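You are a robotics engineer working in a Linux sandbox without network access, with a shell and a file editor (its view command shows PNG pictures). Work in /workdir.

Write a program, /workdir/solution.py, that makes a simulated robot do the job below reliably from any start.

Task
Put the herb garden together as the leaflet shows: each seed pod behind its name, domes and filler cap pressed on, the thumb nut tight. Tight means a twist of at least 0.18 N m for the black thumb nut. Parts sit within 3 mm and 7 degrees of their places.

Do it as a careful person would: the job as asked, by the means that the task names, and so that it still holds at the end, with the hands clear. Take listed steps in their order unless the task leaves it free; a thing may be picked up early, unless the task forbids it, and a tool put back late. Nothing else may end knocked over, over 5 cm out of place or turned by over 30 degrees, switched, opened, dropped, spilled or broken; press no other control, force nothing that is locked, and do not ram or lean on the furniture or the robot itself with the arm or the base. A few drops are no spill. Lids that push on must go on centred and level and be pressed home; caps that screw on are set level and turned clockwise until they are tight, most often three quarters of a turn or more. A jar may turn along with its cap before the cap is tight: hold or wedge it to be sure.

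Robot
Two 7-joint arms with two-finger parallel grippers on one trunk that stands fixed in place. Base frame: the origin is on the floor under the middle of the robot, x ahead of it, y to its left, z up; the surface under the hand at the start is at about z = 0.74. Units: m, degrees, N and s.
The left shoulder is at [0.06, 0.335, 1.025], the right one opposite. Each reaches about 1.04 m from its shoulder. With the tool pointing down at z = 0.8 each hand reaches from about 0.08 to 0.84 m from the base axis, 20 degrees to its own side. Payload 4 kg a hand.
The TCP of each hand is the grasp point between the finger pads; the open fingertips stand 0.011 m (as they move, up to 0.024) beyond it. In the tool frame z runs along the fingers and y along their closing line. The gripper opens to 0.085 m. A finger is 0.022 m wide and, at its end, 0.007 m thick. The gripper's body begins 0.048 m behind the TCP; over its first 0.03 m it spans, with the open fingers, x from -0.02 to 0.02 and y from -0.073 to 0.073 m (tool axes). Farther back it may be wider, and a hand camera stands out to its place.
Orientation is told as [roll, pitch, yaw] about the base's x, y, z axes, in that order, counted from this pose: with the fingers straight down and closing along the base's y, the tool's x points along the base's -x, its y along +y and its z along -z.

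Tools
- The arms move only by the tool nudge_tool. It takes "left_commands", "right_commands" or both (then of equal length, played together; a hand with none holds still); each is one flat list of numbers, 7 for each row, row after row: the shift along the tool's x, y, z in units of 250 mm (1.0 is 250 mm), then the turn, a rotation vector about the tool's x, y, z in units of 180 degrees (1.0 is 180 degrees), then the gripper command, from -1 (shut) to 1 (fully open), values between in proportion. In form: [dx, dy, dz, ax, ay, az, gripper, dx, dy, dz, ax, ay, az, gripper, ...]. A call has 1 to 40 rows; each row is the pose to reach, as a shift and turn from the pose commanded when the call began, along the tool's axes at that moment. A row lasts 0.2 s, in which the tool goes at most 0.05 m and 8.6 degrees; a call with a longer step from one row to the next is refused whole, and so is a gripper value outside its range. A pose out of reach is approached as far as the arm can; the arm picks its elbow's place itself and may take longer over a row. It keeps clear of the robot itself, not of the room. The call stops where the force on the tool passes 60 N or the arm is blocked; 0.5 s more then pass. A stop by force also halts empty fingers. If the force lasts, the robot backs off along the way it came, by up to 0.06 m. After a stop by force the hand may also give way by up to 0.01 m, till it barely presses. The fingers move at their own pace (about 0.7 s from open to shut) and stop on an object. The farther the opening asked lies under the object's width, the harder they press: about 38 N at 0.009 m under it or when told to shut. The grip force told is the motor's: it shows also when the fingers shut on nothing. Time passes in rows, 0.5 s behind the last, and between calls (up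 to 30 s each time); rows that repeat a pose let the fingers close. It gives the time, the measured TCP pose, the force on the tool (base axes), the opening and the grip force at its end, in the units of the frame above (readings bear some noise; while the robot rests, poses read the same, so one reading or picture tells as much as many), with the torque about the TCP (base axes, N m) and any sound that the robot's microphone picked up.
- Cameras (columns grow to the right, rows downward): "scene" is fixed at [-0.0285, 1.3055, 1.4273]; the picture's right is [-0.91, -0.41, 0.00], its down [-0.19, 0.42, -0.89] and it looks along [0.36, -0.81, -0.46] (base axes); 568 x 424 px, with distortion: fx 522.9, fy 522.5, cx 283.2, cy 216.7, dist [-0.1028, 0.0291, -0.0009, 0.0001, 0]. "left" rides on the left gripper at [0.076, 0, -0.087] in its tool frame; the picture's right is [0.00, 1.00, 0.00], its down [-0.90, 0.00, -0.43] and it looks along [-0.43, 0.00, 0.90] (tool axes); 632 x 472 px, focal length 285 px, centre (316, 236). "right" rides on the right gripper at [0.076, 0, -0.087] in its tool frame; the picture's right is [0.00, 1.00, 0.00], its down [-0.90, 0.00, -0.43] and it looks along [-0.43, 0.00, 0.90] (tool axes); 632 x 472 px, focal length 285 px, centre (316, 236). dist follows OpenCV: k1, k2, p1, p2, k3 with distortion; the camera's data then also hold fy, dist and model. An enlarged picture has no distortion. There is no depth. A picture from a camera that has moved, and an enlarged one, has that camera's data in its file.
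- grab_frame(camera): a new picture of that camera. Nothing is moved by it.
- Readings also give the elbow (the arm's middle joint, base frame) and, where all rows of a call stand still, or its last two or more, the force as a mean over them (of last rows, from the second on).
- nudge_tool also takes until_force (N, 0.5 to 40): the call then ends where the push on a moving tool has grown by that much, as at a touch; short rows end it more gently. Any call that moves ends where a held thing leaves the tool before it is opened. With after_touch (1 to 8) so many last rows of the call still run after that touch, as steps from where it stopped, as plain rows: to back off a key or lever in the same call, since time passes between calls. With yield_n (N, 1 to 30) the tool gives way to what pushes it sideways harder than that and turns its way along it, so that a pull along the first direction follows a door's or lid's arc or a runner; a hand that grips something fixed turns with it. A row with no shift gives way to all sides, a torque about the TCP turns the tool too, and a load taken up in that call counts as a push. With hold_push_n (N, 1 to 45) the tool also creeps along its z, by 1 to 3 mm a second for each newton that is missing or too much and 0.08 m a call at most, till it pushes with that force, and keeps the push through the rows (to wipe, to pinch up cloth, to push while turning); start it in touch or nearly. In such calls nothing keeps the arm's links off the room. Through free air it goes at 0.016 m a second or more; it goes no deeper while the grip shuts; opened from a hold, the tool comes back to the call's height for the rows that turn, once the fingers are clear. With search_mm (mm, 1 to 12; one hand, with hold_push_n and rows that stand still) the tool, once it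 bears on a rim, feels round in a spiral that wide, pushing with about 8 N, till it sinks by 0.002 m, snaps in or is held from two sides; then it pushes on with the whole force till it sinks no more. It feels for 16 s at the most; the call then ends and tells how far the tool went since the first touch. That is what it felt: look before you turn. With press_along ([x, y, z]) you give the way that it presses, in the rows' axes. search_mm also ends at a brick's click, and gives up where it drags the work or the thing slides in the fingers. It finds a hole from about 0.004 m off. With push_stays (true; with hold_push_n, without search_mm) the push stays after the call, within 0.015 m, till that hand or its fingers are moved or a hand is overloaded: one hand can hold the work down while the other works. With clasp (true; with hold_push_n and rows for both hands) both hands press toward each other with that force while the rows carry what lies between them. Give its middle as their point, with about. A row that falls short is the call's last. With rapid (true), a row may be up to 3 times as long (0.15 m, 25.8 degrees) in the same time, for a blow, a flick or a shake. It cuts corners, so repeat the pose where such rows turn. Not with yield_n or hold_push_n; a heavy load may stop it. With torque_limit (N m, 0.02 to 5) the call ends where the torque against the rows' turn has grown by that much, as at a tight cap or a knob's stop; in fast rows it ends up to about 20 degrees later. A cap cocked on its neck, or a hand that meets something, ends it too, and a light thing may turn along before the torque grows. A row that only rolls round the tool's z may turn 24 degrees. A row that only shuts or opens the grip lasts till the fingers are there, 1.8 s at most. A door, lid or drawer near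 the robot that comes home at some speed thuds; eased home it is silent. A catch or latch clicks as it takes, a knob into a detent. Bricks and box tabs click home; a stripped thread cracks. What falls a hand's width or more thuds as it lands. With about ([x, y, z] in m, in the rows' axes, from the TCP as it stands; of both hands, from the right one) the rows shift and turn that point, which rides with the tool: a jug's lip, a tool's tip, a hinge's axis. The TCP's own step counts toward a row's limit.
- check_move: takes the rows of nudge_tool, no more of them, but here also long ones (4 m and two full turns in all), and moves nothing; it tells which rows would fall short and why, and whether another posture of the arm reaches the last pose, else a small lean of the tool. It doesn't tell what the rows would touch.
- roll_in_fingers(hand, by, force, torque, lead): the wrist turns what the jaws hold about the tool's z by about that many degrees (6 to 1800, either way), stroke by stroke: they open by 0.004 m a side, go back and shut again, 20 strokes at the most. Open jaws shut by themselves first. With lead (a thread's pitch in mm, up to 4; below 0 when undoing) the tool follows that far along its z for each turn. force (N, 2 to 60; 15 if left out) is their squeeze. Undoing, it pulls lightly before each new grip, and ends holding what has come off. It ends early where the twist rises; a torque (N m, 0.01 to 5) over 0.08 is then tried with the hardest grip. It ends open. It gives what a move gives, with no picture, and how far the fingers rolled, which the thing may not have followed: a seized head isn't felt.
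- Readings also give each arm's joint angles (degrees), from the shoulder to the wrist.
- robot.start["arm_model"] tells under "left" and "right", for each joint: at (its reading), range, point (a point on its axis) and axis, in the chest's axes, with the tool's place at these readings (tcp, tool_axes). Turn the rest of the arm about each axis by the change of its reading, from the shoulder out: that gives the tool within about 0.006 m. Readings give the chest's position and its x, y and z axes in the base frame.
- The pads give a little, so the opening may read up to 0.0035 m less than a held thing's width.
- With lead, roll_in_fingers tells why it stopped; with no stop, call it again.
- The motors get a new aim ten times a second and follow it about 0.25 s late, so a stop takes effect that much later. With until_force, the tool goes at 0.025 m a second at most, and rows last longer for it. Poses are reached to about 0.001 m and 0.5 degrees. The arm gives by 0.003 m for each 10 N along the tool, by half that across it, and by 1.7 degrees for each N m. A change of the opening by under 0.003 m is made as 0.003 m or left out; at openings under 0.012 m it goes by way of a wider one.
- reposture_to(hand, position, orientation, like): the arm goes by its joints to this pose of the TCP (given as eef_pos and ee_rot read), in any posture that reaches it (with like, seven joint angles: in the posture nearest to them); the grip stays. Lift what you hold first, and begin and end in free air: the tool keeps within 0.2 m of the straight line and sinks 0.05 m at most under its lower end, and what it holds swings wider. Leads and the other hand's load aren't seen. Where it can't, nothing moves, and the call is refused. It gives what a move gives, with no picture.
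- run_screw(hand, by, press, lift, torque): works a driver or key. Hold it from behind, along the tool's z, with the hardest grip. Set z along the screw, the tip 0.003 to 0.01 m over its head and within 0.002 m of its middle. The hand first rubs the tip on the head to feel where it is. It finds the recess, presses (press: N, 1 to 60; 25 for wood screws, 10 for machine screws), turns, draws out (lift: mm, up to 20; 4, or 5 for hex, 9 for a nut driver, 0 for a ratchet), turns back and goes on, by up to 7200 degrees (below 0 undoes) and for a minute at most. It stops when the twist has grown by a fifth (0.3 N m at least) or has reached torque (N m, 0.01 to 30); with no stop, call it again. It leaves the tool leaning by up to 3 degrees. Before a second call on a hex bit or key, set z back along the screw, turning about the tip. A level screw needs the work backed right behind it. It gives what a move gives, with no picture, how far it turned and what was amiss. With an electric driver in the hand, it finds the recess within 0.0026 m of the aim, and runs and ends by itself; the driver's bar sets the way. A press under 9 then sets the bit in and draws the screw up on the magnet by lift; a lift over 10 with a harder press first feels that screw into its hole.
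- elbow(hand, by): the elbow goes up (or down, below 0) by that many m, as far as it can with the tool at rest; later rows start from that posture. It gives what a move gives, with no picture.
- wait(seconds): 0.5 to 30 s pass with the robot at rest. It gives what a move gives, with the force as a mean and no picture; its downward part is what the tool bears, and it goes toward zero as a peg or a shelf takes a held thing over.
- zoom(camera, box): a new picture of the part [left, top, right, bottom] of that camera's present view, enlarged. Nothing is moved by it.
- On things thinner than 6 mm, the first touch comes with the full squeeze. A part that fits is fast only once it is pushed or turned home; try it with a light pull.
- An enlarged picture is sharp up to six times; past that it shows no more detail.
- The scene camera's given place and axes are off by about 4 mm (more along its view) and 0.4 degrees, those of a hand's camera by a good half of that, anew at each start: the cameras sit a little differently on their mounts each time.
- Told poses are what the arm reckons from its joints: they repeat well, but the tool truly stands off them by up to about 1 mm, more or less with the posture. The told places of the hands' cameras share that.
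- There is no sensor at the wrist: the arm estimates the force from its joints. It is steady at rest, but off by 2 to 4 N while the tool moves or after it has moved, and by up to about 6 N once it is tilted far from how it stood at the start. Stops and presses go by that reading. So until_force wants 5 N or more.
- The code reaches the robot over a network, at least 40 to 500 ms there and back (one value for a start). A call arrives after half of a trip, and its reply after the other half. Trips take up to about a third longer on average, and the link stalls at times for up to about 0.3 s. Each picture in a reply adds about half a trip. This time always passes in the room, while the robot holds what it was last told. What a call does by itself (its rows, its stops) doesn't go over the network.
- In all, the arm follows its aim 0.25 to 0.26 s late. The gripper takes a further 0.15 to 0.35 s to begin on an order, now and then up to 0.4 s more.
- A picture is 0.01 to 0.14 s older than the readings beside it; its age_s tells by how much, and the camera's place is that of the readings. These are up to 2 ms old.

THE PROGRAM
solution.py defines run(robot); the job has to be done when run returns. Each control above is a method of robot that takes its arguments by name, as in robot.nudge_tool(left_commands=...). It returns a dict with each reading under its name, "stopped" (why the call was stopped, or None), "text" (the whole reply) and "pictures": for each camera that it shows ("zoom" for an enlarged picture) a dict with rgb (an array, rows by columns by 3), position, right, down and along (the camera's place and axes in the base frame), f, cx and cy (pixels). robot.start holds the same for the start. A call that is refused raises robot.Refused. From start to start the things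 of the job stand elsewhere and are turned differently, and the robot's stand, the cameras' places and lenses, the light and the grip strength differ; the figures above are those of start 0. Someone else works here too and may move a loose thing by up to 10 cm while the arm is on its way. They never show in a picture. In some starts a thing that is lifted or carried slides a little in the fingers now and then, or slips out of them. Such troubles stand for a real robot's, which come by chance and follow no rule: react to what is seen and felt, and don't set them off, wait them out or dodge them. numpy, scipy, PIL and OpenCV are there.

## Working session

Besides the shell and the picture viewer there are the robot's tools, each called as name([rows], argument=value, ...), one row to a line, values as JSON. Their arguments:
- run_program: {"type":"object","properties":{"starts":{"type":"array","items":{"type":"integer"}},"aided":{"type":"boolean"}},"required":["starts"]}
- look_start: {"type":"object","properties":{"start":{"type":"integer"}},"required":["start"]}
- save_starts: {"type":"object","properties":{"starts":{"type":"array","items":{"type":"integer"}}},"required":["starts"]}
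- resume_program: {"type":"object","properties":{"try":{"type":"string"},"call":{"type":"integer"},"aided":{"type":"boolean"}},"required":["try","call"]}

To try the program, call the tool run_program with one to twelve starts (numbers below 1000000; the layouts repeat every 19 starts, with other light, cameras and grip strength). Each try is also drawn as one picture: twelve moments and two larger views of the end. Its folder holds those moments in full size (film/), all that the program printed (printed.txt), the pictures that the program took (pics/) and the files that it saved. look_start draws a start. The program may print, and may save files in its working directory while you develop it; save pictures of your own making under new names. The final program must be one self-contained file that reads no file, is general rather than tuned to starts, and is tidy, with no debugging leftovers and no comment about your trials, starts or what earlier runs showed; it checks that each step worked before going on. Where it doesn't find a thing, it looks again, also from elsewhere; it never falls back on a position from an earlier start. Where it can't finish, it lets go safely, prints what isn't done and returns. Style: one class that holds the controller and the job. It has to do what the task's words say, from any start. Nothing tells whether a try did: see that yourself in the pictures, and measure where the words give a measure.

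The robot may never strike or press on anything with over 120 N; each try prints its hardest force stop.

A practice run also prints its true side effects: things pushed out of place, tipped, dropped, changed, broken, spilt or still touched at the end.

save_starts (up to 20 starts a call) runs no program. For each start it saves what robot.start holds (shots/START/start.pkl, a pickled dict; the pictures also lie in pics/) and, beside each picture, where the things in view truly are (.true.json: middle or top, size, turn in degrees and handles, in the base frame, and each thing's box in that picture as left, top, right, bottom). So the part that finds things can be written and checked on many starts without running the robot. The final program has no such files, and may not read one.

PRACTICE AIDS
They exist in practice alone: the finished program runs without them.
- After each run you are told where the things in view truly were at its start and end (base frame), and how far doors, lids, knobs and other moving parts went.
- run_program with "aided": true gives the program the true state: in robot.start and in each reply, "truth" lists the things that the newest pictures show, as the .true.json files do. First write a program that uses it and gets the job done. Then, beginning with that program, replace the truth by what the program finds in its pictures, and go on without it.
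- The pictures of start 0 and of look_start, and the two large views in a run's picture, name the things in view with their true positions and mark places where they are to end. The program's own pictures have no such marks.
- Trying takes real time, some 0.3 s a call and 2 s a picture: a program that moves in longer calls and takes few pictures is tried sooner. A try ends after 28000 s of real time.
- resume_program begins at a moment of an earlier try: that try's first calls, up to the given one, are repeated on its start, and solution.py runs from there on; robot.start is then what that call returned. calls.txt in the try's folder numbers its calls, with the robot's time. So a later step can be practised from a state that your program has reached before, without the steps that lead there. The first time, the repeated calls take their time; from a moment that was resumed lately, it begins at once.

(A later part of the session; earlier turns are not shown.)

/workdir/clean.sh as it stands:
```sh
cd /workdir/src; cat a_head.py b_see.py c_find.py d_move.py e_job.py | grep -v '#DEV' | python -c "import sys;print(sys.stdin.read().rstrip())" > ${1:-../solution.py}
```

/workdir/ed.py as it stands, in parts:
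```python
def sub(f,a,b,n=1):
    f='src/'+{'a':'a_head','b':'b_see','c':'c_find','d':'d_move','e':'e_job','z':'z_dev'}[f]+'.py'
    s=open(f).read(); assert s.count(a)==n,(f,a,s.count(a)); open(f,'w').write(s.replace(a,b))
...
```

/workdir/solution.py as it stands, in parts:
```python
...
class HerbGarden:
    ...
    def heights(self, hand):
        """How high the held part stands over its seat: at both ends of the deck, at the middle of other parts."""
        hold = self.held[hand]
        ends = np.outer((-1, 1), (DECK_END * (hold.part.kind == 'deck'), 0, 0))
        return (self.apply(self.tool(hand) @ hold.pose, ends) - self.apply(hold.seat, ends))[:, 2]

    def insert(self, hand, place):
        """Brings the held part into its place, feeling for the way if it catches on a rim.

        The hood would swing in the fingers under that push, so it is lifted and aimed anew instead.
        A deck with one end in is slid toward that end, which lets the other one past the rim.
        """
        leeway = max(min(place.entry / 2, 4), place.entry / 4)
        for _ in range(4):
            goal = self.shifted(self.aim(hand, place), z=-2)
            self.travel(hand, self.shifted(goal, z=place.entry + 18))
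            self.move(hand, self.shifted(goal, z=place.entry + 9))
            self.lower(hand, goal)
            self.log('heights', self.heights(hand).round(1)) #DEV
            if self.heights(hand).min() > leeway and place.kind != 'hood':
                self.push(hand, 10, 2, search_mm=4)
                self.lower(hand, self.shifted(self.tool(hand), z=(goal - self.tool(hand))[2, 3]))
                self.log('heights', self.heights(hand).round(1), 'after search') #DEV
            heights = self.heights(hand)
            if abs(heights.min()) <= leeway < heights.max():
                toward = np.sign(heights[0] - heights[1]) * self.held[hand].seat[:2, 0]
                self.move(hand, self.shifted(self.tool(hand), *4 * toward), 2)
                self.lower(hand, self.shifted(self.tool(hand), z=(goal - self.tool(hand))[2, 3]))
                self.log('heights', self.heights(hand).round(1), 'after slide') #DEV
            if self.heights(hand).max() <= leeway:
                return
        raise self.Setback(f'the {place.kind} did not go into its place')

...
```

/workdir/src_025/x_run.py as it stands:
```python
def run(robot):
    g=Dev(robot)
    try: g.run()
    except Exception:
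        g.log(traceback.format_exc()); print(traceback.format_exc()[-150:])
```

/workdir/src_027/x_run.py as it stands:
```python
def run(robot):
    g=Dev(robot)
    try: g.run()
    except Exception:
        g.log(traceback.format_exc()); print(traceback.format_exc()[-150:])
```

run_program(starts=[95,99,102], aided=true)

```text
start 95: the program ran to its end; ended at 206 s after 124 calls; force stops 0; side effects: herb deck is still touched; picture: runs/041_start95/film.png
truly, at the start (base frame, m): herb trough middle [0.508, 0.116, 0.776], turned -90.0 degrees; grey planter deck middle [0.336, 0.11, 0.755], turned -93.0 degrees; net basket middle [0.421, -0.404, 0.768], turned 58.0 degrees; green basil pod middle [0.598, -0.109, 0.767], turned -70.0 degrees; net basket middle [0.51, -0.161, 0.768], turned 64.0 degrees; purple chive pod middle [0.283, -0.244, 0.767], turned -117.0 degrees; net basket middle [0.679, -0.051, 0.768], turned -68.0 degrees; yellow dill pod middle [0.672, -0.137, 0.767], turned -124.0 degrees; net basket middle [0.335, -0.111, 0.768], turned -69.0 degrees; red thyme pod middle [0.324, -0.18, 0.767], turned -107.0 degrees; orange dipstick middle [0.628, 0.187, 0.775], turned -150.0 degrees; lamp post middle [0.57, 0.345, 0.836], turned -90.0 degrees; white lamp hood middle [0.517, 0.524, 0.75], turned -32.0 degrees; clear dome middle [0.403, -0.23, 0.758], turned -85.0 degrees; clear dome middle [0.396, -0.306, 0.758], turned -92.0 degrees; clear dome middle [0.477, -0.302, 0.758], turned -89.0 degrees
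truly, at the end (base frame, m): herb trough middle [0.504, 0.107, 0.776], turned -88.0 degrees; grey planter deck middle [0.486, 0.105, 0.819], turned -88.0 degrees; net basket middle [0.421, -0.404, 0.768], turned 58.0 degrees; green basil pod middle [0.598, -0.109, 0.767], turned -70.0 degrees; net basket middle [0.51, -0.161, 0.768], turned 64.0 degrees; purple chive pod middle [0.283, -0.244, 0.767], turned -117.0 degrees; net basket middle [0.679, -0.051, 0.768], turned -68.0 degrees; yellow dill pod middle [0.672, -0.137, 0.767], turned -124.0 degrees; net basket middle [0.335, -0.111, 0.768], turned -69.0 degrees; red thyme pod middle [0.324, -0.18, 0.767], turned -107.0 degrees; orange dipstick middle [0.628, 0.187, 0.775], turned -150.0 degrees; lamp post middle [0.57, 0.345, 0.836], turned -90.0 degrees; white lamp hood middle [0.517, 0.524, 0.75], turned -32.0 degrees; clear dome middle [0.403, -0.23, 0.758], turned -85.0 degrees; clear dome middle [0.396, -0.306, 0.758], turned -92.0 degrees; clear dome middle [0.477, -0.302, 0.758], turned -89.0 degrees
(0, 0) [0.3, -0.1] TRUE al-0.0 ac-0.5 z0 t0
(1.3, 0) [8.0, 8.1] [-0.1, -0.6] search TRUE al1.3 ac-0.6 z0 t0
(-1.3, 0) [7.2, 2.0] [0.7, 1.0] slide TRUE al0.3 ac-0.5 z0 t0
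(2, 0) [1.7, 6.1] [-0.1, -0.6] slide TRUE al-1.6 ac0.5 z0 t0
(-2, 0) [6.4, 2.4] [-0.6, 0.4] slide TRUE al1.4 ac0.4 z0 t0
(3, 0) [2.4, 6.9] [0.4, 0.5] slide TRUE al-0.6 ac0.5 z0 t0
(-3, 0) [6.3, 2.5] [-1.0, 1.3] slide TRUE al1.4 ac0.4 z0 t0
(2, 1.5) [1.9, 7.1] [1.1, 0.3] slide TRUE al-0.6 ac1.5 z0 t0
(-2, -1.5) [8.6, 9.1] [1.6, -0.7] search TRUE al0.3 ac-0.5 z0 t0
(4, 0) [1.2, 6.7] [1.4, 6.4] slide [0.2, 1.0] TRUE al1.3 ac-0.6 z0 t0

start 99: the program ran to its end; ended at 295 s after 138 calls; force stops 0; side effects: herb deck is still touched; picture: runs/041_start99/film.png
truly, at the start (base frame, m): herb trough middle [0.674, 0.126, 0.776], turned -86.0 degrees; grey planter deck middle [0.498, 0.095, 0.755], turned -88.0 degrees; net basket middle [0.584, -0.431, 0.768], turned 98.0 degrees; green basil pod middle [0.657, -0.201, 0.767], turned -79.0 degrees; net basket middle [0.869, 0.051, 0.768], turned -89.0 degrees; purple chive pod middle [0.439, -0.18, 0.767], turned 58.0 degrees; net basket middle [0.815, -0.075, 0.768], turned -158.0 degrees; yellow dill pod middle [0.728, -0.223, 0.767], turned 175.0 degrees; net basket middle [0.628, -0.119, 0.768], turned -128.0 degrees; red thyme pod middle [0.491, -0.138, 0.767], turned -96.0 degrees; orange dipstick middle [0.812, 0.144, 0.775], turned -173.0 degrees; lamp post middle [0.72, 0.345, 0.836], turned -90.0 degrees; white lamp hood middle [0.659, 0.509, 0.75], turned -155.0 degrees; clear dome middle [0.473, -0.323, 0.758], turned -74.0 degrees; clear dome middle [0.568, -0.272, 0.758], turned -90.0 degrees; clear dome middle [0.646, -0.293, 0.758], turned -19.0 degrees
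truly, at the end (base frame, m): herb trough middle [0.67, 0.126, 0.776], turned -85.0 degrees; grey planter deck middle [0.651, 0.125, 0.819], turned -84.0 degrees; net basket middle [0.584, -0.431, 0.768], turned 98.0 degrees; green basil pod middle [0.657, -0.201, 0.767], turned -79.0 degrees; net basket middle [0.869, 0.051, 0.768], turned -89.0 degrees; purple chive pod middle [0.439, -0.18, 0.767], turned 58.0 degrees; net basket middle [0.815, -0.075, 0.768], turned -158.0 degrees; yellow dill pod middle [0.728, -0.223, 0.767], turned 175.0 degrees; net basket middle [0.628, -0.119, 0.768], turned -128.0 degrees; red thyme pod middle [0.491, -0.138, 0.767], turned -96.0 degrees; orange dipstick middle [0.812, 0.144, 0.775], turned -173.0 degrees; lamp post middle [0.72, 0.345, 0.836], turned -90.0 degrees; white lamp hood middle [0.659, 0.509, 0.75], turned -155.0 degrees; clear dome middle [0.473, -0.323, 0.758], turned -74.0 degrees; clear dome middle [0.568, -0.272, 0.758], turned -90.0 degrees; clear dome middle [0.646, -0.293, 0.758], turned -19.0 degrees
(0, 0) [6.4, 6.8] [-1.5, -1.1] search TRUE al1.2 ac-1.7 z0 t0
(1.3, 0) [6.9, 8.4] [-1.4, 0.7] search TRUE al-1.7 ac-1.4 z0 t0
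(-1.3, 0) [6.4, 2.7] [0.1, 0.8] slide TRUE al0.5 ac1.4 z0 t0
(2, 0) [7.9, 8.3] [0.1, -0.5] search TRUE al-0.7 ac-1.5 z0 t0
(-2, 0) [6.2, 2.6] [-0.2, 1.0] slide TRUE al0.4 ac0.4 z0 t0
(3, 0) [7.8, 9.0] [1.1, 6.7] search [-1.0, 0.8] slide TRUE al-0.6 ac0.5 z0 t0
(-3, 0) [11.5, 10.6] [3.0, 2.7] search TRUE al-0.7 ac-0.5 z0 t0
(2, 1.5) [8.1, 7.8] [6.2, 1.0] search [6.5, 0.8] slide [-0.2, 1.5] TRUE al0.5 ac1.4 z0 t0
(-2, -1.5) [6.4, 2.8] [-0.5, 1.4] slide TRUE al1.4 ac0.3 z0 t0
(4, 0) [7.7, 8.3] [-26.8, 24.2] search [6.4, 7.7] [-3.1, 1.5] search TRUE al-0.7 ac-0.5 z0 t0

start 102: the program ran to its end; ended at 190 s after 127 calls; force stops 0; side effects: herb deck is still touched; picture: runs/041_start102/film.png
truly, at the start (base frame, m): herb trough middle [0.711, -0.078, 0.776], turned 4.0 degrees; grey planter deck middle [0.463, 0.027, 0.755], turned -91.0 degrees; net basket middle [0.456, -0.234, 0.768], turned 153.0 degrees; green basil pod middle [0.557, -0.348, 0.767], turned -123.0 degrees; net basket middle [0.453, -0.489, 0.768], turned -7.0 degrees; purple chive pod middle [0.418, -0.307, 0.767], turned 138.0 degrees; net basket middle [0.586, -0.243, 0.768], turned 112.0 degrees; yellow dill pod middle [0.656, -0.233, 0.767], turned -116.0 degrees; net basket middle [0.757, -0.402, 0.768], turned -104.0 degrees; red thyme pod middle [0.488, -0.347, 0.767], turned -154.0 degrees; orange dipstick middle [0.609, 0.205, 0.775], turned 157.0 degrees; lamp post middle [0.67, 0.245, 0.836], turned -90.0 degrees; white lamp hood middle [0.516, 0.464, 0.75], turned 16.0 degrees; clear dome middle [0.391, -0.405, 0.758], turned -79.0 degrees; clear dome middle [0.507, -0.415, 0.758], turned -84.0 degrees; clear dome middle [0.597, -0.435, 0.758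], turned -77.0 degrees
truly, at the end (base frame, m): herb trough middle [0.71, -0.078, 0.776], turned 4.0 degrees; grey planter deck middle [0.711, -0.096, 0.819], turned 5.0 degrees; net basket middle [0.456, -0.234, 0.768], turned 153.0 degrees; net basket middle [0.453, -0.489, 0.768], turned -7.0 degrees; purple chive pod middle [0.418, -0.307, 0.767], turned 138.0 degrees; net basket middle [0.586, -0.243, 0.768], turned 112.0 degrees; net basket middle [0.757, -0.402, 0.768], turned -104.0 degrees; red thyme pod middle [0.488, -0.347, 0.767], turned -154.0 degrees; orange dipstick middle [0.609, 0.205, 0.775], turned 157.0 degrees; lamp post middle [0.67, 0.245, 0.836], turned -90.0 degrees; white lamp hood middle [0.516, 0.464, 0.75], turned 16.0 degrees; clear dome middle [0.391, -0.405, 0.758], turned -79.0 degrees; clear dome middle [0.647, -0.328, 0.758], turned -85.0 degrees; blue filler cap middle [0.564, 0.303, 0.752], turned -89.0 degrees; black thumb nut middle [0.492, 0.297, 0.749], turned -89.0 degrees; leaflet middle [0.842, 0.327, 0.873], turned -98.0 degrees
(0, 0) [0.1, -0.1] TRUE al0.7 ac0.4 z0 t0
(1.3, 0) [1.8, 6.1] [0.4, -0.3] slide TRUE al-1.3 ac0.5 z0 t0
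(-1.3, 0) [-0.3, -0.9] TRUE al0.7 ac0.4 z0 t0
(2, 0) [0.7, 5.2] [-1.5, 0.3] slide TRUE al-0.3 ac0.5 z0 t0
(-2, 0) [5.8, 1.6] [1.5, -0.1] slide TRUE al1.8 ac1.3 z1 t0
(3, 0) [1.9, 6.6] [0.5, -0.2] slide TRUE al-0.3 ac-0.5 z0 t0
(-3, 0) [6.0, 1.8] [-1.0, -0.3] slide TRUE al1.7 ac0.3 z0 t0
(2, 1.5) [1.7, 5.6] [1.0, -0.0] slide TRUE al-0.2 ac1.5 z1 t0
(-2, -1.5) [7.7, 8.5] [2.2, 5.9] search [1.9, 6.1] slide [-0.2, -0.8] TRUE al0.7 ac0.4 z0 t0
(4, 0) [2.6, 5.3] [0.9, -1.4] slide TRUE al-0.3 ac0.5 z0 t0
```

```bash
cd /workdir && python - <<'EOF'
from ed import *
sub('e',"if abs(heights.min()) <= leeway < heights.max():","if abs(heights.min()) <= leeway and np.ptp(heights) > 2.5:")
EOF
sh mk.sh z_dev.py x_run.py; timeout 500 python dry.py 0 13 2>&1 | cut -c1-100; sh clean.sh; cp solution.py sol_042.py; cp -r src src_042; python -m pyflakes solution.py; awk 'length>120' solution.py; grep -n 'log(\|spy\|DEV' solution.py
```

```text
The herb garden is put together.
0 26s sim452 calls249 drag[-20. -20.] deck:r(2) bask:l(1) bask:r(1) bask:r(0) bask:r(0) basi:r(1) ch
The herb garden is put together.
13 24s sim460 calls248 drag[-80.  30.] deck:l(3) bask:r(1) bask:r(1) bask:r8(2) bask:r25(6) basi:r(1
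243:        sample = np.log(rgb[::4, ::4].reshape(-1, 3))
248:        ratio = np.log(rgb) - self.mat_colour[hand]
python3.13: No module named pyflakes
```

run_program(starts=[105,106,107,108,109,110,111,112,113,114,115,116])

```text
start 105: the program ran to its end; ended at 660 s after 380 calls; force stops 0; side effects: none; picture: runs/042_start105/film.png
truly, at the start (base frame, m): herb trough middle [0.588, 0.13, 0.776], turned -90.0 degrees; grey planter deck middle [0.43, 0.1, 0.755], turned -91.0 degrees; net basket middle [0.535, -0.095, 0.768], turned -65.0 degrees; green basil pod middle [0.703, -0.154, 0.767], turned -33.0 degrees; net basket middle [0.784, -0.401, 0.768], turned -14.0 degrees; purple chive pod middle [0.429, -0.239, 0.767], turned 22.0 degrees; net basket middle [0.41, -0.111, 0.768], turned -152.0 degrees; yellow dill pod middle [0.782, -0.208, 0.767], turned -67.0 degrees; net basket middle [0.46, -0.413, 0.768], turned 125.0 degrees; red thyme pod middle [0.548, -0.251, 0.767], turned 156.0 degrees; orange dipstick middle [0.722, 0.094, 0.775], turned -39.0 degrees; lamp post middle [0.67, 0.345, 0.836], turned -90.0 degrees; white lamp hood middle [0.567, 0.529, 0.75], turned -85.0 degrees; clear dome middle [0.428, -0.331, 0.758], turned -89.0 degrees; clear dome middle [0.513, -0.333, 0.758], turned -93.0 degrees; clear dome middle [0.591, -0.313, 0.758], turned -90.0 degrees
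truly, at the end (base frame, m): herb trough middle [0.469, 0.099, 0.776], turned -90.0 degrees; grey planter deck middle [0.452, 0.098, 0.819], turned -90.0 degrees; net basket middle [0.442, 0.049, 0.798], turned -94.0 degrees; green basil pod middle [0.444, 0.214, 0.813], turned 11.0 degrees; net basket middle [0.444, -0.018, 0.798], turned 47.0 degrees; purple chive pod middle [0.445, 0.147, 0.813], turned 52.0 degrees; net basket middle [0.443, 0.214, 0.798], turned -124.0 degrees; yellow dill pod middle [0.442, 0.05, 0.813], turned -7.0 degrees; net basket middle [0.445, 0.147, 0.798], turned -174.0 degrees; red thyme pod middle [0.444, -0.017, 0.813], turned -174.0 degrees; orange dipstick middle [0.489, 0.181, 0.795], turned -144.0 degrees; lamp post middle [0.528, 0.098, 0.861], turned -90.0 degrees; white lamp hood middle [0.48, 0.098, 0.929], turned -90.0 degrees; clear dome middle [0.443, 0.214, 0.837], turned -31.0 degrees; clear dome middle [0.445, 0.147, 0.837], turned -47.0 degrees; clear dome middle [0.442, 0.049, 0.837], turned -45.0 degrees
The herb garden is put together.

start 106: the program ran to its end; ended at 839 s after 391 calls; force stops 0; side effects: none; picture: runs/042_start106/film.png
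truly, at the start (base frame, m): herb trough middle [0.506, -0.083, 0.776], turned -93.0 degrees; grey planter deck middle [0.332, -0.072, 0.755], turned -91.0 degrees; net basket middle [0.316, -0.345, 0.768], turned 28.0 degrees; green basil pod middle [0.401, -0.375, 0.767], turned -67.0 degrees; net basket middle [0.47, -0.307, 0.768], turned -123.0 degrees; purple chive pod middle [0.383, -0.311, 0.767], turned 164.0 degrees; net basket middle [0.688, -0.092, 0.768], turned -62.0 degrees; yellow dill pod middle [0.711, -0.404, 0.767], turned 33.0 degrees; net basket middle [0.691, -0.253, 0.768], turned 105.0 degrees; red thyme pod middle [0.306, -0.409, 0.767], turned 8.0 degrees; orange dipstick middle [0.447, 0.228, 0.775], turned -19.0 degrees; lamp post middle [0.57, 0.145, 0.836], turned -90.0 degrees; white lamp hood middle [0.368, 0.373, 0.75], turned 9.0 degrees; clear dome middle [0.349, -0.577, 0.758], turned -92.0 degrees; clear dome middle [0.386, -0.446, 0.758], turned 4.0 degrees; clear dome middle [0.488, -0.498, 0.758], turned -90.0 degrees
truly, at the end (base frame, m): herb trough middle [0.496, -0.084, 0.776], turned -93.0 degrees; grey planter deck middle [0.478, -0.084, 0.819], turned -93.0 degrees; net basket middle [0.477, 0.032, 0.798], turned 83.0 degrees; green basil pod middle [0.477, 0.032, 0.813], turned -13.0 degrees; net basket middle [0.473, -0.033, 0.798], turned -97.0 degrees; purple chive pod middle [0.472, -0.032, 0.813], turned -165.0 degrees; net basket middle [0.469, -0.133, 0.798], turned -50.0 degrees; yellow dill pod middle [0.47, -0.133, 0.813], turned 73.0 degrees; net basket middle [0.465, -0.199, 0.798], turned 116.0 degrees; red thyme pod middle [0.466, -0.199, 0.813], turned 51.0 degrees; orange dipstick middle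 [0.519, -0.003, 0.795], turned 38.0 degrees; lamp post middle [0.554, -0.087, 0.861], turned -93.0 degrees; white lamp hood middle [0.507, -0.085, 0.929], turned -92.0 degrees; clear dome middle [0.477, 0.032, 0.837], turned -5.0 degrees; clear dome middle [0.473, -0.033, 0.837], turned 61.0 degrees; clear dome middle [0.469, -0.133, 0.837], turned -47.0 degrees
The herb garden is put together.

start 107: the program ran to its end; ended at 824 s after 389 calls; force stops 0; side effects: none; picture: runs/042_start107/film.png
truly, at the start (base frame, m): herb trough middle [0.607, 0.059, 0.776], turned -5.0 degrees; grey planter deck middle [0.33, 0.095, 0.755], turned -83.0 degrees; net basket middle [0.497, -0.436, 0.768], turned 41.0 degrees; green basil pod middle [0.63, -0.086, 0.767], turned -113.0 degrees; net basket middle [0.49, -0.111, 0.768], turned -106.0 degrees; purple chive pod middle [0.306, -0.159, 0.767], turned -76.0 degrees; net basket middle [0.684, -0.249, 0.768], turned 145.0 degrees; yellow dill pod middle [0.46, -0.209, 0.767], turned -111.0 degrees; net basket middle [0.689, -0.372, 0.768], turned -177.0 degrees; red thyme pod middle [0.388, -0.178, 0.767], turned -53.0 degrees; orange dipstick middle [0.485, 0.221, 0.775], turned 82.0 degrees; lamp post middle [0.57, 0.345, 0.836], turned -90.0 degrees; white lamp hood middle [0.513, 0.504, 0.75], turned 168.0 degrees; clear dome middle [0.307, -0.243, 0.758], turned -94.0 degrees; clear dome middle [0.396, -0.298, 0.758], turned -108.0 degrees; clear dome middle [0.537, -0.207, 0.758], turned -178.0 degrees
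truly, at the end (base frame, m): herb trough middle [0.526, 0.058, 0.776], turned -5.0 degrees; grey planter deck middle [0.526, 0.041, 0.819], turned -5.0 degrees; net basket middle [0.475, 0.038, 0.798], turned 114.0 degrees; green basil pod middle [0.41, 0.044, 0.813], turned -90.0 degrees; net basket middle [0.41, 0.043, 0.798], turned -82.0 degrees; purple chive pod middle [0.475, 0.037, 0.813], turned -50.0 degrees; net basket middle [0.575, 0.028, 0.798], turned 170.0 degrees; yellow dill pod middle [0.575, 0.028, 0.813], turned -85.0 degrees; net basket middle [0.64, 0.023, 0.798], turned -140.0 degrees; red thyme pod middle [0.639, 0.023, 0.813], turned -43.0 degrees; orange dipstick middle [0.447, 0.085, 0.795], turned 61.0 degrees; lamp post middle [0.531, 0.117, 0.861], turned -95.0 degrees; white lamp hood middle [0.527, 0.069, 0.929], turned -6.0 degrees; clear dome middle [0.41, 0.043, 0.837], turned -72.0 degrees; clear dome middle [0.475, 0.038, 0.837], turned -70.0 degrees; clear dome middle [0.64, 0.023, 0.837], turned -156.0 degrees
The herb garden is put together.

start 108: the program ran to its end; ended at 750 s after 377 calls; force stops 0; side effects: none; picture: runs/042_start108/film.png
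truly, at the start (base frame, m): herb trough middle [0.635, -0.007, 0.776], turned -84.0 degrees; grey planter deck middle [0.449, -0.082, 0.755], turned 83.0 degrees; net basket middle [0.439, -0.503, 0.768], turned -141.0 degrees; green basil pod middle [0.575, -0.292, 0.767], turned -127.0 degrees; net basket middle [0.556, -0.497, 0.768], turned 110.0 degrees; purple chive pod middle [0.385, -0.299, 0.767], turned -63.0 degrees; net basket middle [0.872, -0.335, 0.768], turned -51.0 degrees; yellow dill pod middle [0.736, -0.292, 0.767], turned 69.0 degrees; net basket middle [0.762, -0.489, 0.768], turned -165.0 degrees; red thyme pod middle [0.631, -0.309, 0.767], turned -72.0 degrees; orange dipstick middle [0.779, -0.085, 0.775], turned 175.0 degrees; lamp post middle [0.67, 0.245, 0.836], turned -90.0 degrees; white lamp hood middle [0.542, 0.482, 0.75], turned -172.0 degrees; clear dome middle [0.475, -0.326, 0.758], turned -158.0 degrees; clear dome middle [0.444, -0.414, 0.758], turned -90.0 degrees; clear dome middle [0.579, -0.405, 0.758], turned 100.0 degrees
truly, at the end (base frame, m): herb trough middle [0.558, 0.013, 0.776], turned -84.0 degrees; grey planter deck middle [0.54, 0.01, 0.819], turned -84.0 degrees; net basket middle [0.52, 0.126, 0.798], turned -74.0 degrees; green basil pod middle [0.521, 0.125, 0.813], turned -90.0 degrees; net basket middle [0.526, 0.06, 0.798], turned 158.0 degrees; purple chive pod middle [0.525, 0.06, 0.813], turned -30.0 degrees; net basket middle [0.545, -0.106, 0.798], turned 14.0 degrees; yellow dill pod middle [0.536, -0.039, 0.813], turned 107.0 degrees; net basket middle [0.536, -0.039, 0.798], turned -97.0 degrees; red thyme pod middle [0.545, -0.106, 0.813], turned -52.0 degrees; orange dipstick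 middle [0.567, 0.097, 0.795], turned 32.0 degrees; lamp post middle [0.616, 0.019, 0.861], turned -84.0 degrees; white lamp hood middle [0.568, 0.014, 0.929], turned -84.0 degrees; clear dome middle [0.526, 0.06, 0.837], turned -123.0 degrees; clear dome middle [0.52, 0.126, 0.837], turned -39.0 degrees; clear dome middle [0.536, -0.039, 0.837], turned 132.0 degrees
The herb garden is put together.

start 109: the program ran to its end; ended at 236 s after 147 calls; force stops 0; side effects: none; picture: runs/042_start109/film.png
truly, at the start (base frame, m): herb trough middle [0.569, -0.164, 0.776], turned -18.0 degrees; grey planter deck middle [0.264, -0.057, 0.755], turned -84.0 degrees; net basket middle [0.261, -0.615, 0.768], turned 135.0 degrees; green basil pod middle [0.446, -0.343, 0.767], turned -84.0 degrees; net basket middle [0.573, -0.642, 0.768], turned 96.0 degrees; purple chive pod middle [0.3, -0.396, 0.767], turned -89.0 degrees; net basket middle [0.311, -0.275, 0.768], turned -151.0 degrees; yellow dill pod middle [0.599, -0.363, 0.767], turned -85.0 degrees; net basket middle [0.523, -0.358, 0.768], turned 46.0 degrees; red thyme pod middle [0.247, -0.385, 0.767], turned -84.0 degrees; orange dipstick middle [0.431, 0.001, 0.775], turned 111.0 degrees; lamp post middle [0.52, 0.145, 0.836], turned -90.0 degrees; white lamp hood middle [0.51, 0.324, 0.75], turned -40.0 degrees; clear dome middle [0.247, -0.462, 0.758], turned -176.0 degrees; clear dome middle [0.374, -0.451, 0.758], turned -100.0 degrees; clear dome middle [0.455, -0.465, 0.758], turned -83.0 degrees
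truly, at the end (base frame, m): herb trough middle [0.569, -0.164, 0.776], turned -18.0 degrees; grey planter deck middle [0.264, -0.057, 0.755], turned -84.0 degrees; net basket middle [0.261, -0.615, 0.768], turned 135.0 degrees; green basil pod middle [0.446, -0.343, 0.767], turned -84.0 degrees; net basket middle [0.573, -0.642, 0.768], turned 96.0 degrees; purple chive pod middle [0.3, -0.396, 0.767], turned -89.0 degrees; net basket middle [0.311, -0.275, 0.768], turned -151.0 degrees; yellow dill pod middle [0.599, -0.363, 0.767], turned -85.0 degrees; net basket middle [0.523, -0.358, 0.768], turned 46.0 degrees; red thyme pod middle [0.247, -0.385, 0.767], turned -84.0 degrees; orange dipstick middle [0.431, 0.001, 0.775], turned 111.0 degrees; lamp post middle [0.52, 0.145, 0.836], turned -90.0 degrees; white lamp hood middle [0.51, 0.324, 0.75], turned -40.0 degrees; clear dome middle [0.247, -0.462, 0.758], turned -176.0 degrees; clear dome middle [0.374, -0.451, 0.758], turned -100.0 degrees; clear dome middle [0.455, -0.465, 0.758], turned -83.0 degrees
Trying again, as no deck was found.
Trying again, as no deck was found.
Trying again, as no deck was found.
Giving up, as no deck was found. Not done: deck, basket, basket, basket, basket, basil, chive, dill, thyme, dome, dome, dome, dome, cap, dipstick, post, hood, nut

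start 110: the program ran to its end; ended at 814 s after 380 calls; force stops 0; side effects: none; picture: runs/042_start110/film.png
truly, at the start (base frame, m): herb trough middle [0.61, -0.018, 0.776], turned -91.0 degrees; grey planter deck middle [0.421, -0.061, 0.755], turned -88.0 degrees; net basket middle [0.423, -0.295, 0.768], turned -72.0 degrees; green basil pod middle [0.568, -0.334, 0.767], turned -80.0 degrees; net basket middle [0.532, -0.539, 0.768], turned 32.0 degrees; purple chive pod middle [0.518, -0.297, 0.767], turned -97.0 degrees; net basket middle [0.644, -0.277, 0.768], turned -170.0 degrees; yellow dill pod middle [0.668, -0.383, 0.767], turned 25.0 degrees; net basket middle [0.833, -0.347, 0.768], turned -141.0 degrees; red thyme pod middle [0.575, -0.265, 0.767], turned -82.0 degrees; orange dipstick middle [0.722, 0.047, 0.775], turned 13.0 degrees; lamp post middle [0.67, 0.195, 0.836], turned -90.0 degrees; white lamp hood middle [0.512, 0.362, 0.75], turned -176.0 degrees; clear dome middle [0.407, -0.44, 0.758], turned -83.0 degrees; clear dome middle [0.517, -0.414, 0.758], turned -87.0 degrees; clear dome middle [0.593, -0.443, 0.758], turned -81.0 degrees
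truly, at the end (base frame, m): herb trough middle [0.571, -0.057, 0.776], turned -90.0 degrees; grey planter deck middle [0.554, -0.056, 0.819], turned -90.0 degrees; net basket middle [0.547, 0.06, 0.798], turned -43.0 degrees; green basil pod middle [0.548, 0.06, 0.813], turned -35.0 degrees; net basket middle [0.546, -0.005, 0.798], turned 75.0 degrees; purple chive pod middle [0.547, -0.005, 0.813], turned -67.0 degrees; net basket middle [0.546, -0.106, 0.798], turned 145.0 degrees; yellow dill pod middle [0.546, -0.106, 0.813], turned 55.0 degrees; net basket middle [0.545, -0.171, 0.798], turned -66.0 degrees; red thyme pod middle [0.546, -0.172, 0.813], turned -67.0 degrees; orange dipstick middle [0.591, 0.027, 0.795], turned 163.0 degrees; lamp post middle [0.63, -0.057, 0.861], turned -90.0 degrees; white lamp hood middle [0.582, -0.058, 0.929], turned -89.0 degrees; clear dome middle [0.547, 0.06, 0.837], turned -22.0 degrees; clear dome middle [0.546, -0.005, 0.837], turned -12.0 degrees; clear dome middle [0.546, -0.106, 0.837], turned -51.0 degrees
The herb garden is put together.

start 111: the program ran to its end; ended at 694 s after 411 calls; force stops 0; side effects: none; picture: runs/042_start111/film.png
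truly, at the start (base frame, m): herb trough middle [0.694, 0.051, 0.776], turned -176.0 degrees; grey planter deck middle [0.44, 0.015, 0.755], turned -85.0 degrees; net basket middle [0.569, -0.123, 0.768], turned 137.0 degrees; green basil pod middle [0.642, -0.209, 0.767], turned -104.0 degrees; net basket middle [0.528, -0.205, 0.768], turned -105.0 degrees; purple chive pod middle [0.454, -0.293, 0.767], turned -92.0 degrees; net basket middle [0.401, -0.196, 0.768], turned 17.0 degrees; yellow dill pod middle [0.698, -0.175, 0.767], turned -95.0 degrees; net basket middle [0.73, -0.092, 0.768], turned 165.0 degrees; red thyme pod middle [0.506, -0.272, 0.767], turned -104.0 degrees; orange dipstick middle [0.364, 0.354, 0.775], turned -92.0 degrees; lamp post middle [0.67, 0.295, 0.836], turned -90.0 degrees; white lamp hood middle [0.577, 0.499, 0.75], turned -34.0 degrees; clear dome middle [0.481, -0.456, 0.758], turned 92.0 degrees; clear dome middle [0.446, -0.364, 0.758], turned -104.0 degrees; clear dome middle [0.533, -0.345, 0.758], turned -102.0 degrees
truly, at the end (base frame, m): herb trough middle [0.522, 0.003, 0.776], turned -175.0 degrees; grey planter deck middle [0.521, 0.02, 0.819], turned -175.0 degrees; net basket middle [0.472, 0.024, 0.798], turned 157.0 degrees; green basil pod middle [0.638, 0.037, 0.813], turned -85.0 degrees; net basket middle [0.571, 0.032, 0.798], turned -131.0 degrees; purple chive pod middle [0.571, 0.033, 0.813], turned -73.0 degrees; net basket middle [0.637, 0.037, 0.798], turned 51.0 degrees; yellow dill pod middle [0.472, 0.024, 0.813], turned -75.0 degrees; net basket middle [0.406, 0.02, 0.798], turned -160.0 degrees; red thyme pod middle [0.406, 0.02, 0.813], turned -71.0 degrees; orange dipstick middle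 [0.607, -0.01, 0.795], turned -133.0 degrees; lamp post middle [0.527, -0.056, 0.861], turned -85.0 degrees; white lamp hood middle [0.522, -0.008, 0.929], turned -175.0 degrees; clear dome middle [0.571, 0.032, 0.837], turned 141.0 degrees; clear dome middle [0.637, 0.037, 0.837], turned -71.0 degrees; clear dome middle [0.472, 0.024, 0.837], turned -53.0 degrees
The herb garden is put together.

start 112: the program ran to its end; ended at 801 s after 444 calls; force stops 0; side effects: none; picture: runs/042_start112/film.png
truly, at the start (base frame, m): herb trough middle [0.595, 0.0, 0.776], turned 90.0 degrees; grey planter deck middle [0.368, -0.005, 0.755], turned -92.0 degrees; net basket middle [0.362, -0.241, 0.768], turned 101.0 degrees; green basil pod middle [0.459, -0.253, 0.767], turned -95.0 degrees; net basket middle [0.534, -0.242, 0.768], turned -20.0 degrees; purple chive pod middle [0.384, -0.326, 0.767], turned -64.0 degrees; net basket middle [0.771, -0.171, 0.768], turned -149.0 degrees; yellow dill pod middle [0.682, -0.296, 0.767], turned -99.0 degrees; net basket middle [0.742, -0.438, 0.768], turned -91.0 degrees; red thyme pod middle [0.438, -0.337, 0.767], turned 22.0 degrees; orange dipstick middle [0.418, 0.201, 0.775], turned 119.0 degrees; lamp post middle [0.62, 0.245, 0.836], turned -90.0 degrees; white lamp hood middle [0.508, 0.421, 0.75], turned 44.0 degrees; clear dome middle [0.361, -0.401, 0.758], turned 24.0 degrees; clear dome middle [0.509, -0.337, 0.758], turned -94.0 degrees; clear dome middle [0.603, -0.322, 0.758], turned -100.0 degrees
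truly, at the end (base frame, m): herb trough middle [0.561, -0.018, 0.776], turned 89.0 degrees; grey planter deck middle [0.58, -0.018, 0.819], turned 89.0 degrees; net basket middle [0.587, -0.133, 0.798], turned 100.0 degrees; green basil pod middle [0.587, -0.133, 0.813], turned -81.0 degrees; net basket middle [0.588, -0.068, 0.798], turned 8.0 degrees; purple chive pod middle [0.589, -0.068, 0.813], turned -1.0 degrees; net basket middle [0.59, 0.099, 0.798], turned -105.0 degrees; yellow dill pod middle [0.589, 0.034, 0.813], turned -69.0 degrees; net basket middle [0.589, 0.033, 0.798], turned -46.0 degrees; red thyme pod middle [0.59, 0.098, 0.813], turned 58.0 degrees; orange dipstick middle [0.543, -0.1, 0.795], turned 89.0 degrees; lamp post middle [0.502, -0.017, 0.861], turned -91.0 degrees; white lamp hood middle [0.55, -0.018, 0.929], turned 89.0 degrees; clear dome middle [0.587, -0.133, 0.837], turned 68.0 degrees; clear dome middle [0.588, -0.068, 0.837], turned -48.0 degrees; clear dome middle [0.589, 0.033, 0.837], turned -70.0 degrees
Trying again, as the thyme slipped out of the fingers.
The herb garden is put together.

start 113: the program ran to its end; ended at 704 s after 380 calls; force stops 0; side effects: none; picture: runs/042_start113/film.png
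truly, at the start (base frame, m): herb trough middle [0.678, -0.027, 0.776], turned 7.0 degrees; grey planter deck middle [0.422, -0.021, 0.755], turned 92.0 degrees; net basket middle [0.394, -0.506, 0.768], turned -56.0 degrees; green basil pod middle [0.665, -0.219, 0.767], turned -177.0 degrees; net basket middle [0.491, -0.251, 0.768], turned 74.0 degrees; purple chive pod middle [0.39, -0.263, 0.767], turned -74.0 degrees; net basket middle [0.593, -0.203, 0.768], turned 168.0 degrees; yellow dill pod middle [0.811, -0.188, 0.767], turned -66.0 degrees; net basket middle [0.72, -0.509, 0.768], turned 55.0 degrees; red thyme pod middle [0.569, -0.318, 0.767], turned -96.0 degrees; orange dipstick middle [0.583, 0.119, 0.775], turned 64.0 degrees; lamp post middle [0.67, 0.245, 0.836], turned -90.0 degrees; white lamp hood middle [0.625, 0.446, 0.75], turned 13.0 degrees; clear dome middle [0.4, -0.347, 0.758], turned -82.0 degrees; clear dome middle [0.473, -0.464, 0.758], turned -99.0 degrees; clear dome middle [0.592, -0.458, 0.758], turned -58.0 degrees
truly, at the end (base frame, m): herb trough middle [0.549, -0.039, 0.776], turned 7.0 degrees; grey planter deck middle [0.552, -0.058, 0.819], turned 7.0 degrees; net basket middle [0.438, -0.078, 0.798], turned 11.0 degrees; green basil pod middle [0.438, -0.078, 0.813], turned -156.0 degrees; net basket middle [0.504, -0.072, 0.798], turned 96.0 degrees; purple chive pod middle [0.505, -0.073, 0.813], turned -50.0 degrees; net basket middle [0.603, -0.059, 0.798], turned -170.0 degrees; yellow dill pod middle [0.603, -0.059, 0.813], turned -60.0 degrees; net basket middle [0.669, -0.053, 0.798], turned 92.0 degrees; red thyme pod middle [0.669, -0.053, 0.813], turned -77.0 degrees; orange dipstick middle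 [0.465, -0.032, 0.795], turned 10.0 degrees; lamp post middle [0.542, 0.019, 0.861], turned -83.0 degrees; white lamp hood middle [0.547, -0.029, 0.929], turned 6.0 degrees; clear dome middle [0.438, -0.078, 0.837], turned -43.0 degrees; clear dome middle [0.504, -0.072, 0.837], turned -47.0 degrees; clear dome middle [0.603, -0.059, 0.837], turned -22.0 degrees
The herb garden is put together.

start 114: the program ran to its end; ended at 707 s after 392 calls; force stops 0; side effects: none; picture: runs/042_start114/film.png
truly, at the start (base frame, m): herb trough middle [0.508, 0.116, 0.776], turned -90.0 degrees; grey planter deck middle [0.336, 0.11, 0.755], turned -93.0 degrees; net basket middle [0.421, -0.404, 0.768], turned 58.0 degrees; green basil pod middle [0.598, -0.109, 0.767], turned -70.0 degrees; net basket middle [0.51, -0.161, 0.768], turned 64.0 degrees; purple chive pod middle [0.283, -0.244, 0.767], turned -117.0 degrees; net basket middle [0.679, -0.051, 0.768], turned -68.0 degrees; yellow dill pod middle [0.672, -0.137, 0.767], turned -124.0 degrees; net basket middle [0.335, -0.111, 0.768], turned -69.0 degrees; red thyme pod middle [0.324, -0.18, 0.767], turned -107.0 degrees; orange dipstick middle [0.628, 0.187, 0.775], turned -150.0 degrees; lamp post middle [0.57, 0.345, 0.836], turned -90.0 degrees; white lamp hood middle [0.517, 0.524, 0.75], turned -32.0 degrees; clear dome middle [0.403, -0.23, 0.758], turned -85.0 degrees; clear dome middle [0.396, -0.306, 0.758], turned -92.0 degrees; clear dome middle [0.477, -0.302, 0.758], turned -89.0 degrees
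truly, at the end (base frame, m): herb trough middle [0.49, 0.098, 0.776], turned -90.0 degrees; grey planter deck middle [0.472, 0.097, 0.819], turned -90.0 degrees; net basket middle [0.464, 0.146, 0.798], turned 122.0 degrees; green basil pod middle [0.463, 0.213, 0.813], turned -41.0 degrees; net basket middle [0.464, 0.047, 0.798], turned 93.0 degrees; purple chive pod middle [0.464, 0.147, 0.813], turned -83.0 degrees; net basket middle [0.463, -0.019, 0.798], turned -53.0 degrees; yellow dill pod middle [0.464, 0.046, 0.813], turned -92.0 degrees; net basket middle [0.463, 0.213, 0.798], turned -24.0 degrees; red thyme pod middle [0.463, -0.018, 0.813], turned -92.0 degrees; orange dipstick middle [0.508, 0.179, 0.795], turned -164.0 degrees; lamp post middle [0.549, 0.098, 0.861], turned -90.0 degrees; white lamp hood middle [0.501, 0.097, 0.929], turned -90.0 degrees; clear dome middle [0.464, 0.146, 0.837], turned -55.0 degrees; clear dome middle [0.463, 0.213, 0.837], turned -48.0 degrees; clear dome middle [0.464, 0.047, 0.837], turned -45.0 degrees
The herb garden is put together.

start 115: the program ran to its end; ended at 860 s after 431 calls; force stops 0; side effects: none; picture: runs/042_start115/film.png
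truly, at the start (base frame, m): herb trough middle [0.679, 0.087, 0.776], turned 101.0 degrees; grey planter deck middle [0.443, 0.103, 0.755], turned -79.0 degrees; net basket middle [0.407, -0.395, 0.768], turned -133.0 degrees; green basil pod middle [0.501, -0.119, 0.767], turned -121.0 degrees; net basket middle [0.581, -0.168, 0.768], turned 86.0 degrees; purple chive pod middle [0.54, -0.234, 0.767], turned -106.0 degrees; net basket middle [0.387, -0.13, 0.768], turned -160.0 degrees; yellow dill pod middle [0.605, -0.244, 0.767], turned -117.0 degrees; net basket middle [0.769, -0.181, 0.768], turned 32.0 degrees; red thyme pod middle [0.454, -0.214, 0.767], turned 149.0 degrees; orange dipstick middle [0.38, 0.358, 0.775], turned 119.0 degrees; lamp post middle [0.67, 0.345, 0.836], turned -90.0 degrees; white lamp hood middle [0.623, 0.526, 0.75], turned -8.0 degrees; clear dome middle [0.41, -0.303, 0.758], turned -90.0 degrees; clear dome middle [0.497, -0.344, 0.758], turned -140.0 degrees; clear dome middle [0.593, -0.318, 0.758], turned -103.0 degrees
truly, at the end (base frame, m): herb trough middle [0.555, 0.038, 0.776], turned 101.0 degrees; grey planter deck middle [0.574, 0.041, 0.819], turned 101.0 degrees; net basket middle [0.592, -0.007, 0.798], turned -92.0 degrees; green basil pod middle [0.603, -0.073, 0.813], turned -120.0 degrees; net basket middle [0.574, 0.091, 0.798], turned 97.0 degrees; purple chive pod middle [0.592, -0.008, 0.813], turned -19.0 degrees; net basket middle [0.603, -0.072, 0.798], turned -150.0 degrees; yellow dill pod middle [0.573, 0.092, 0.813], turned -90.0 degrees; net basket middle [0.56, 0.155, 0.798], turned 89.0 degrees; red thyme pod middle [0.561, 0.155, 0.813], turned -152.0 degrees; orange dipstick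 middle [0.554, -0.048, 0.795], turned 40.0 degrees; lamp post middle [0.497, 0.027, 0.861], turned -169.0 degrees; white lamp hood middle [0.544, 0.035, 0.929], turned 100.0 degrees; clear dome middle [0.603, -0.072, 0.837], turned -65.0 degrees; clear dome middle [0.592, -0.007, 0.837], turned -94.0 degrees; clear dome middle [0.574, 0.091, 0.837], turned -61.0 degrees
Trying again, as the deck slipped out of the fingers.
The herb garden is put together.

start 116: the program ran to its end; ended at 709 s after 382 calls; force stops 0; side effects: none; picture: runs/042_start116/film.png
truly, at the start (base frame, m): herb trough middle [0.714, -0.075, 0.776], turned 167.0 degrees; grey planter deck middle [0.452, -0.009, 0.755], turned -91.0 degrees; net basket middle [0.617, -0.264, 0.768], turned -113.0 degrees; green basil pod middle [0.607, -0.388, 0.767], turned 23.0 degrees; net basket middle [0.721, -0.277, 0.768], turned -160.0 degrees; purple chive pod middle [0.413, -0.375, 0.767], turned -106.0 degrees; net basket middle [0.797, -0.312, 0.768], turned -11.0 degrees; yellow dill pod middle [0.747, -0.374, 0.767], turned -81.0 degrees; net basket middle [0.401, -0.289, 0.768], turned -74.0 degrees; red thyme pod middle [0.529, -0.28, 0.767], turned 136.0 degrees; orange dipstick middle [0.714, 0.093, 0.775], turned -123.0 degrees; lamp post middle [0.67, 0.195, 0.836], turned -90.0 degrees; white lamp hood middle [0.566, 0.359, 0.75], turned -156.0 degrees; clear dome middle [0.41, -0.464, 0.758], turned -56.0 degrees; clear dome middle [0.503, -0.474, 0.758], turned -123.0 degrees; clear dome middle [0.535, -0.368, 0.758], turned -72.0 degrees
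truly, at the end (base frame, m): herb trough middle [0.526, -0.031, 0.776], turned 170.0 degrees; grey planter deck middle [0.53, -0.012, 0.819], turned 170.0 degrees; net basket middle [0.581, -0.013, 0.798], turned -79.0 degrees; green basil pod middle [0.646, -0.025, 0.813], turned 73.0 degrees; net basket middle [0.483, 0.006, 0.798], turned -126.0 degrees; purple chive pod middle [0.582, -0.014, 0.813], turned -72.0 degrees; net basket middle [0.418, 0.017, 0.798], turned -7.0 degrees; yellow dill pod middle [0.483, 0.006, 0.813], turned -45.0 degrees; net basket middle [0.646, -0.025, 0.798], turned -36.0 degrees; red thyme pod middle [0.418, 0.018, 0.813], turned 173.0 degrees; orange dipstick middle [0.606, -0.063, 0.795], turned -103.0 degrees; lamp post middle [0.516, -0.088, 0.861], turned -100.0 degrees; white lamp hood middle [0.525, -0.042, 0.929], turned 169.0 degrees; clear dome middle [0.646, -0.025, 0.837], turned -5.0 degrees; clear dome middle [0.581, -0.013, 0.837], turned -74.0 degrees; clear dome middle [0.483, 0.006, 0.837], turned -38.0 degrees
The herb garden is put together.
```

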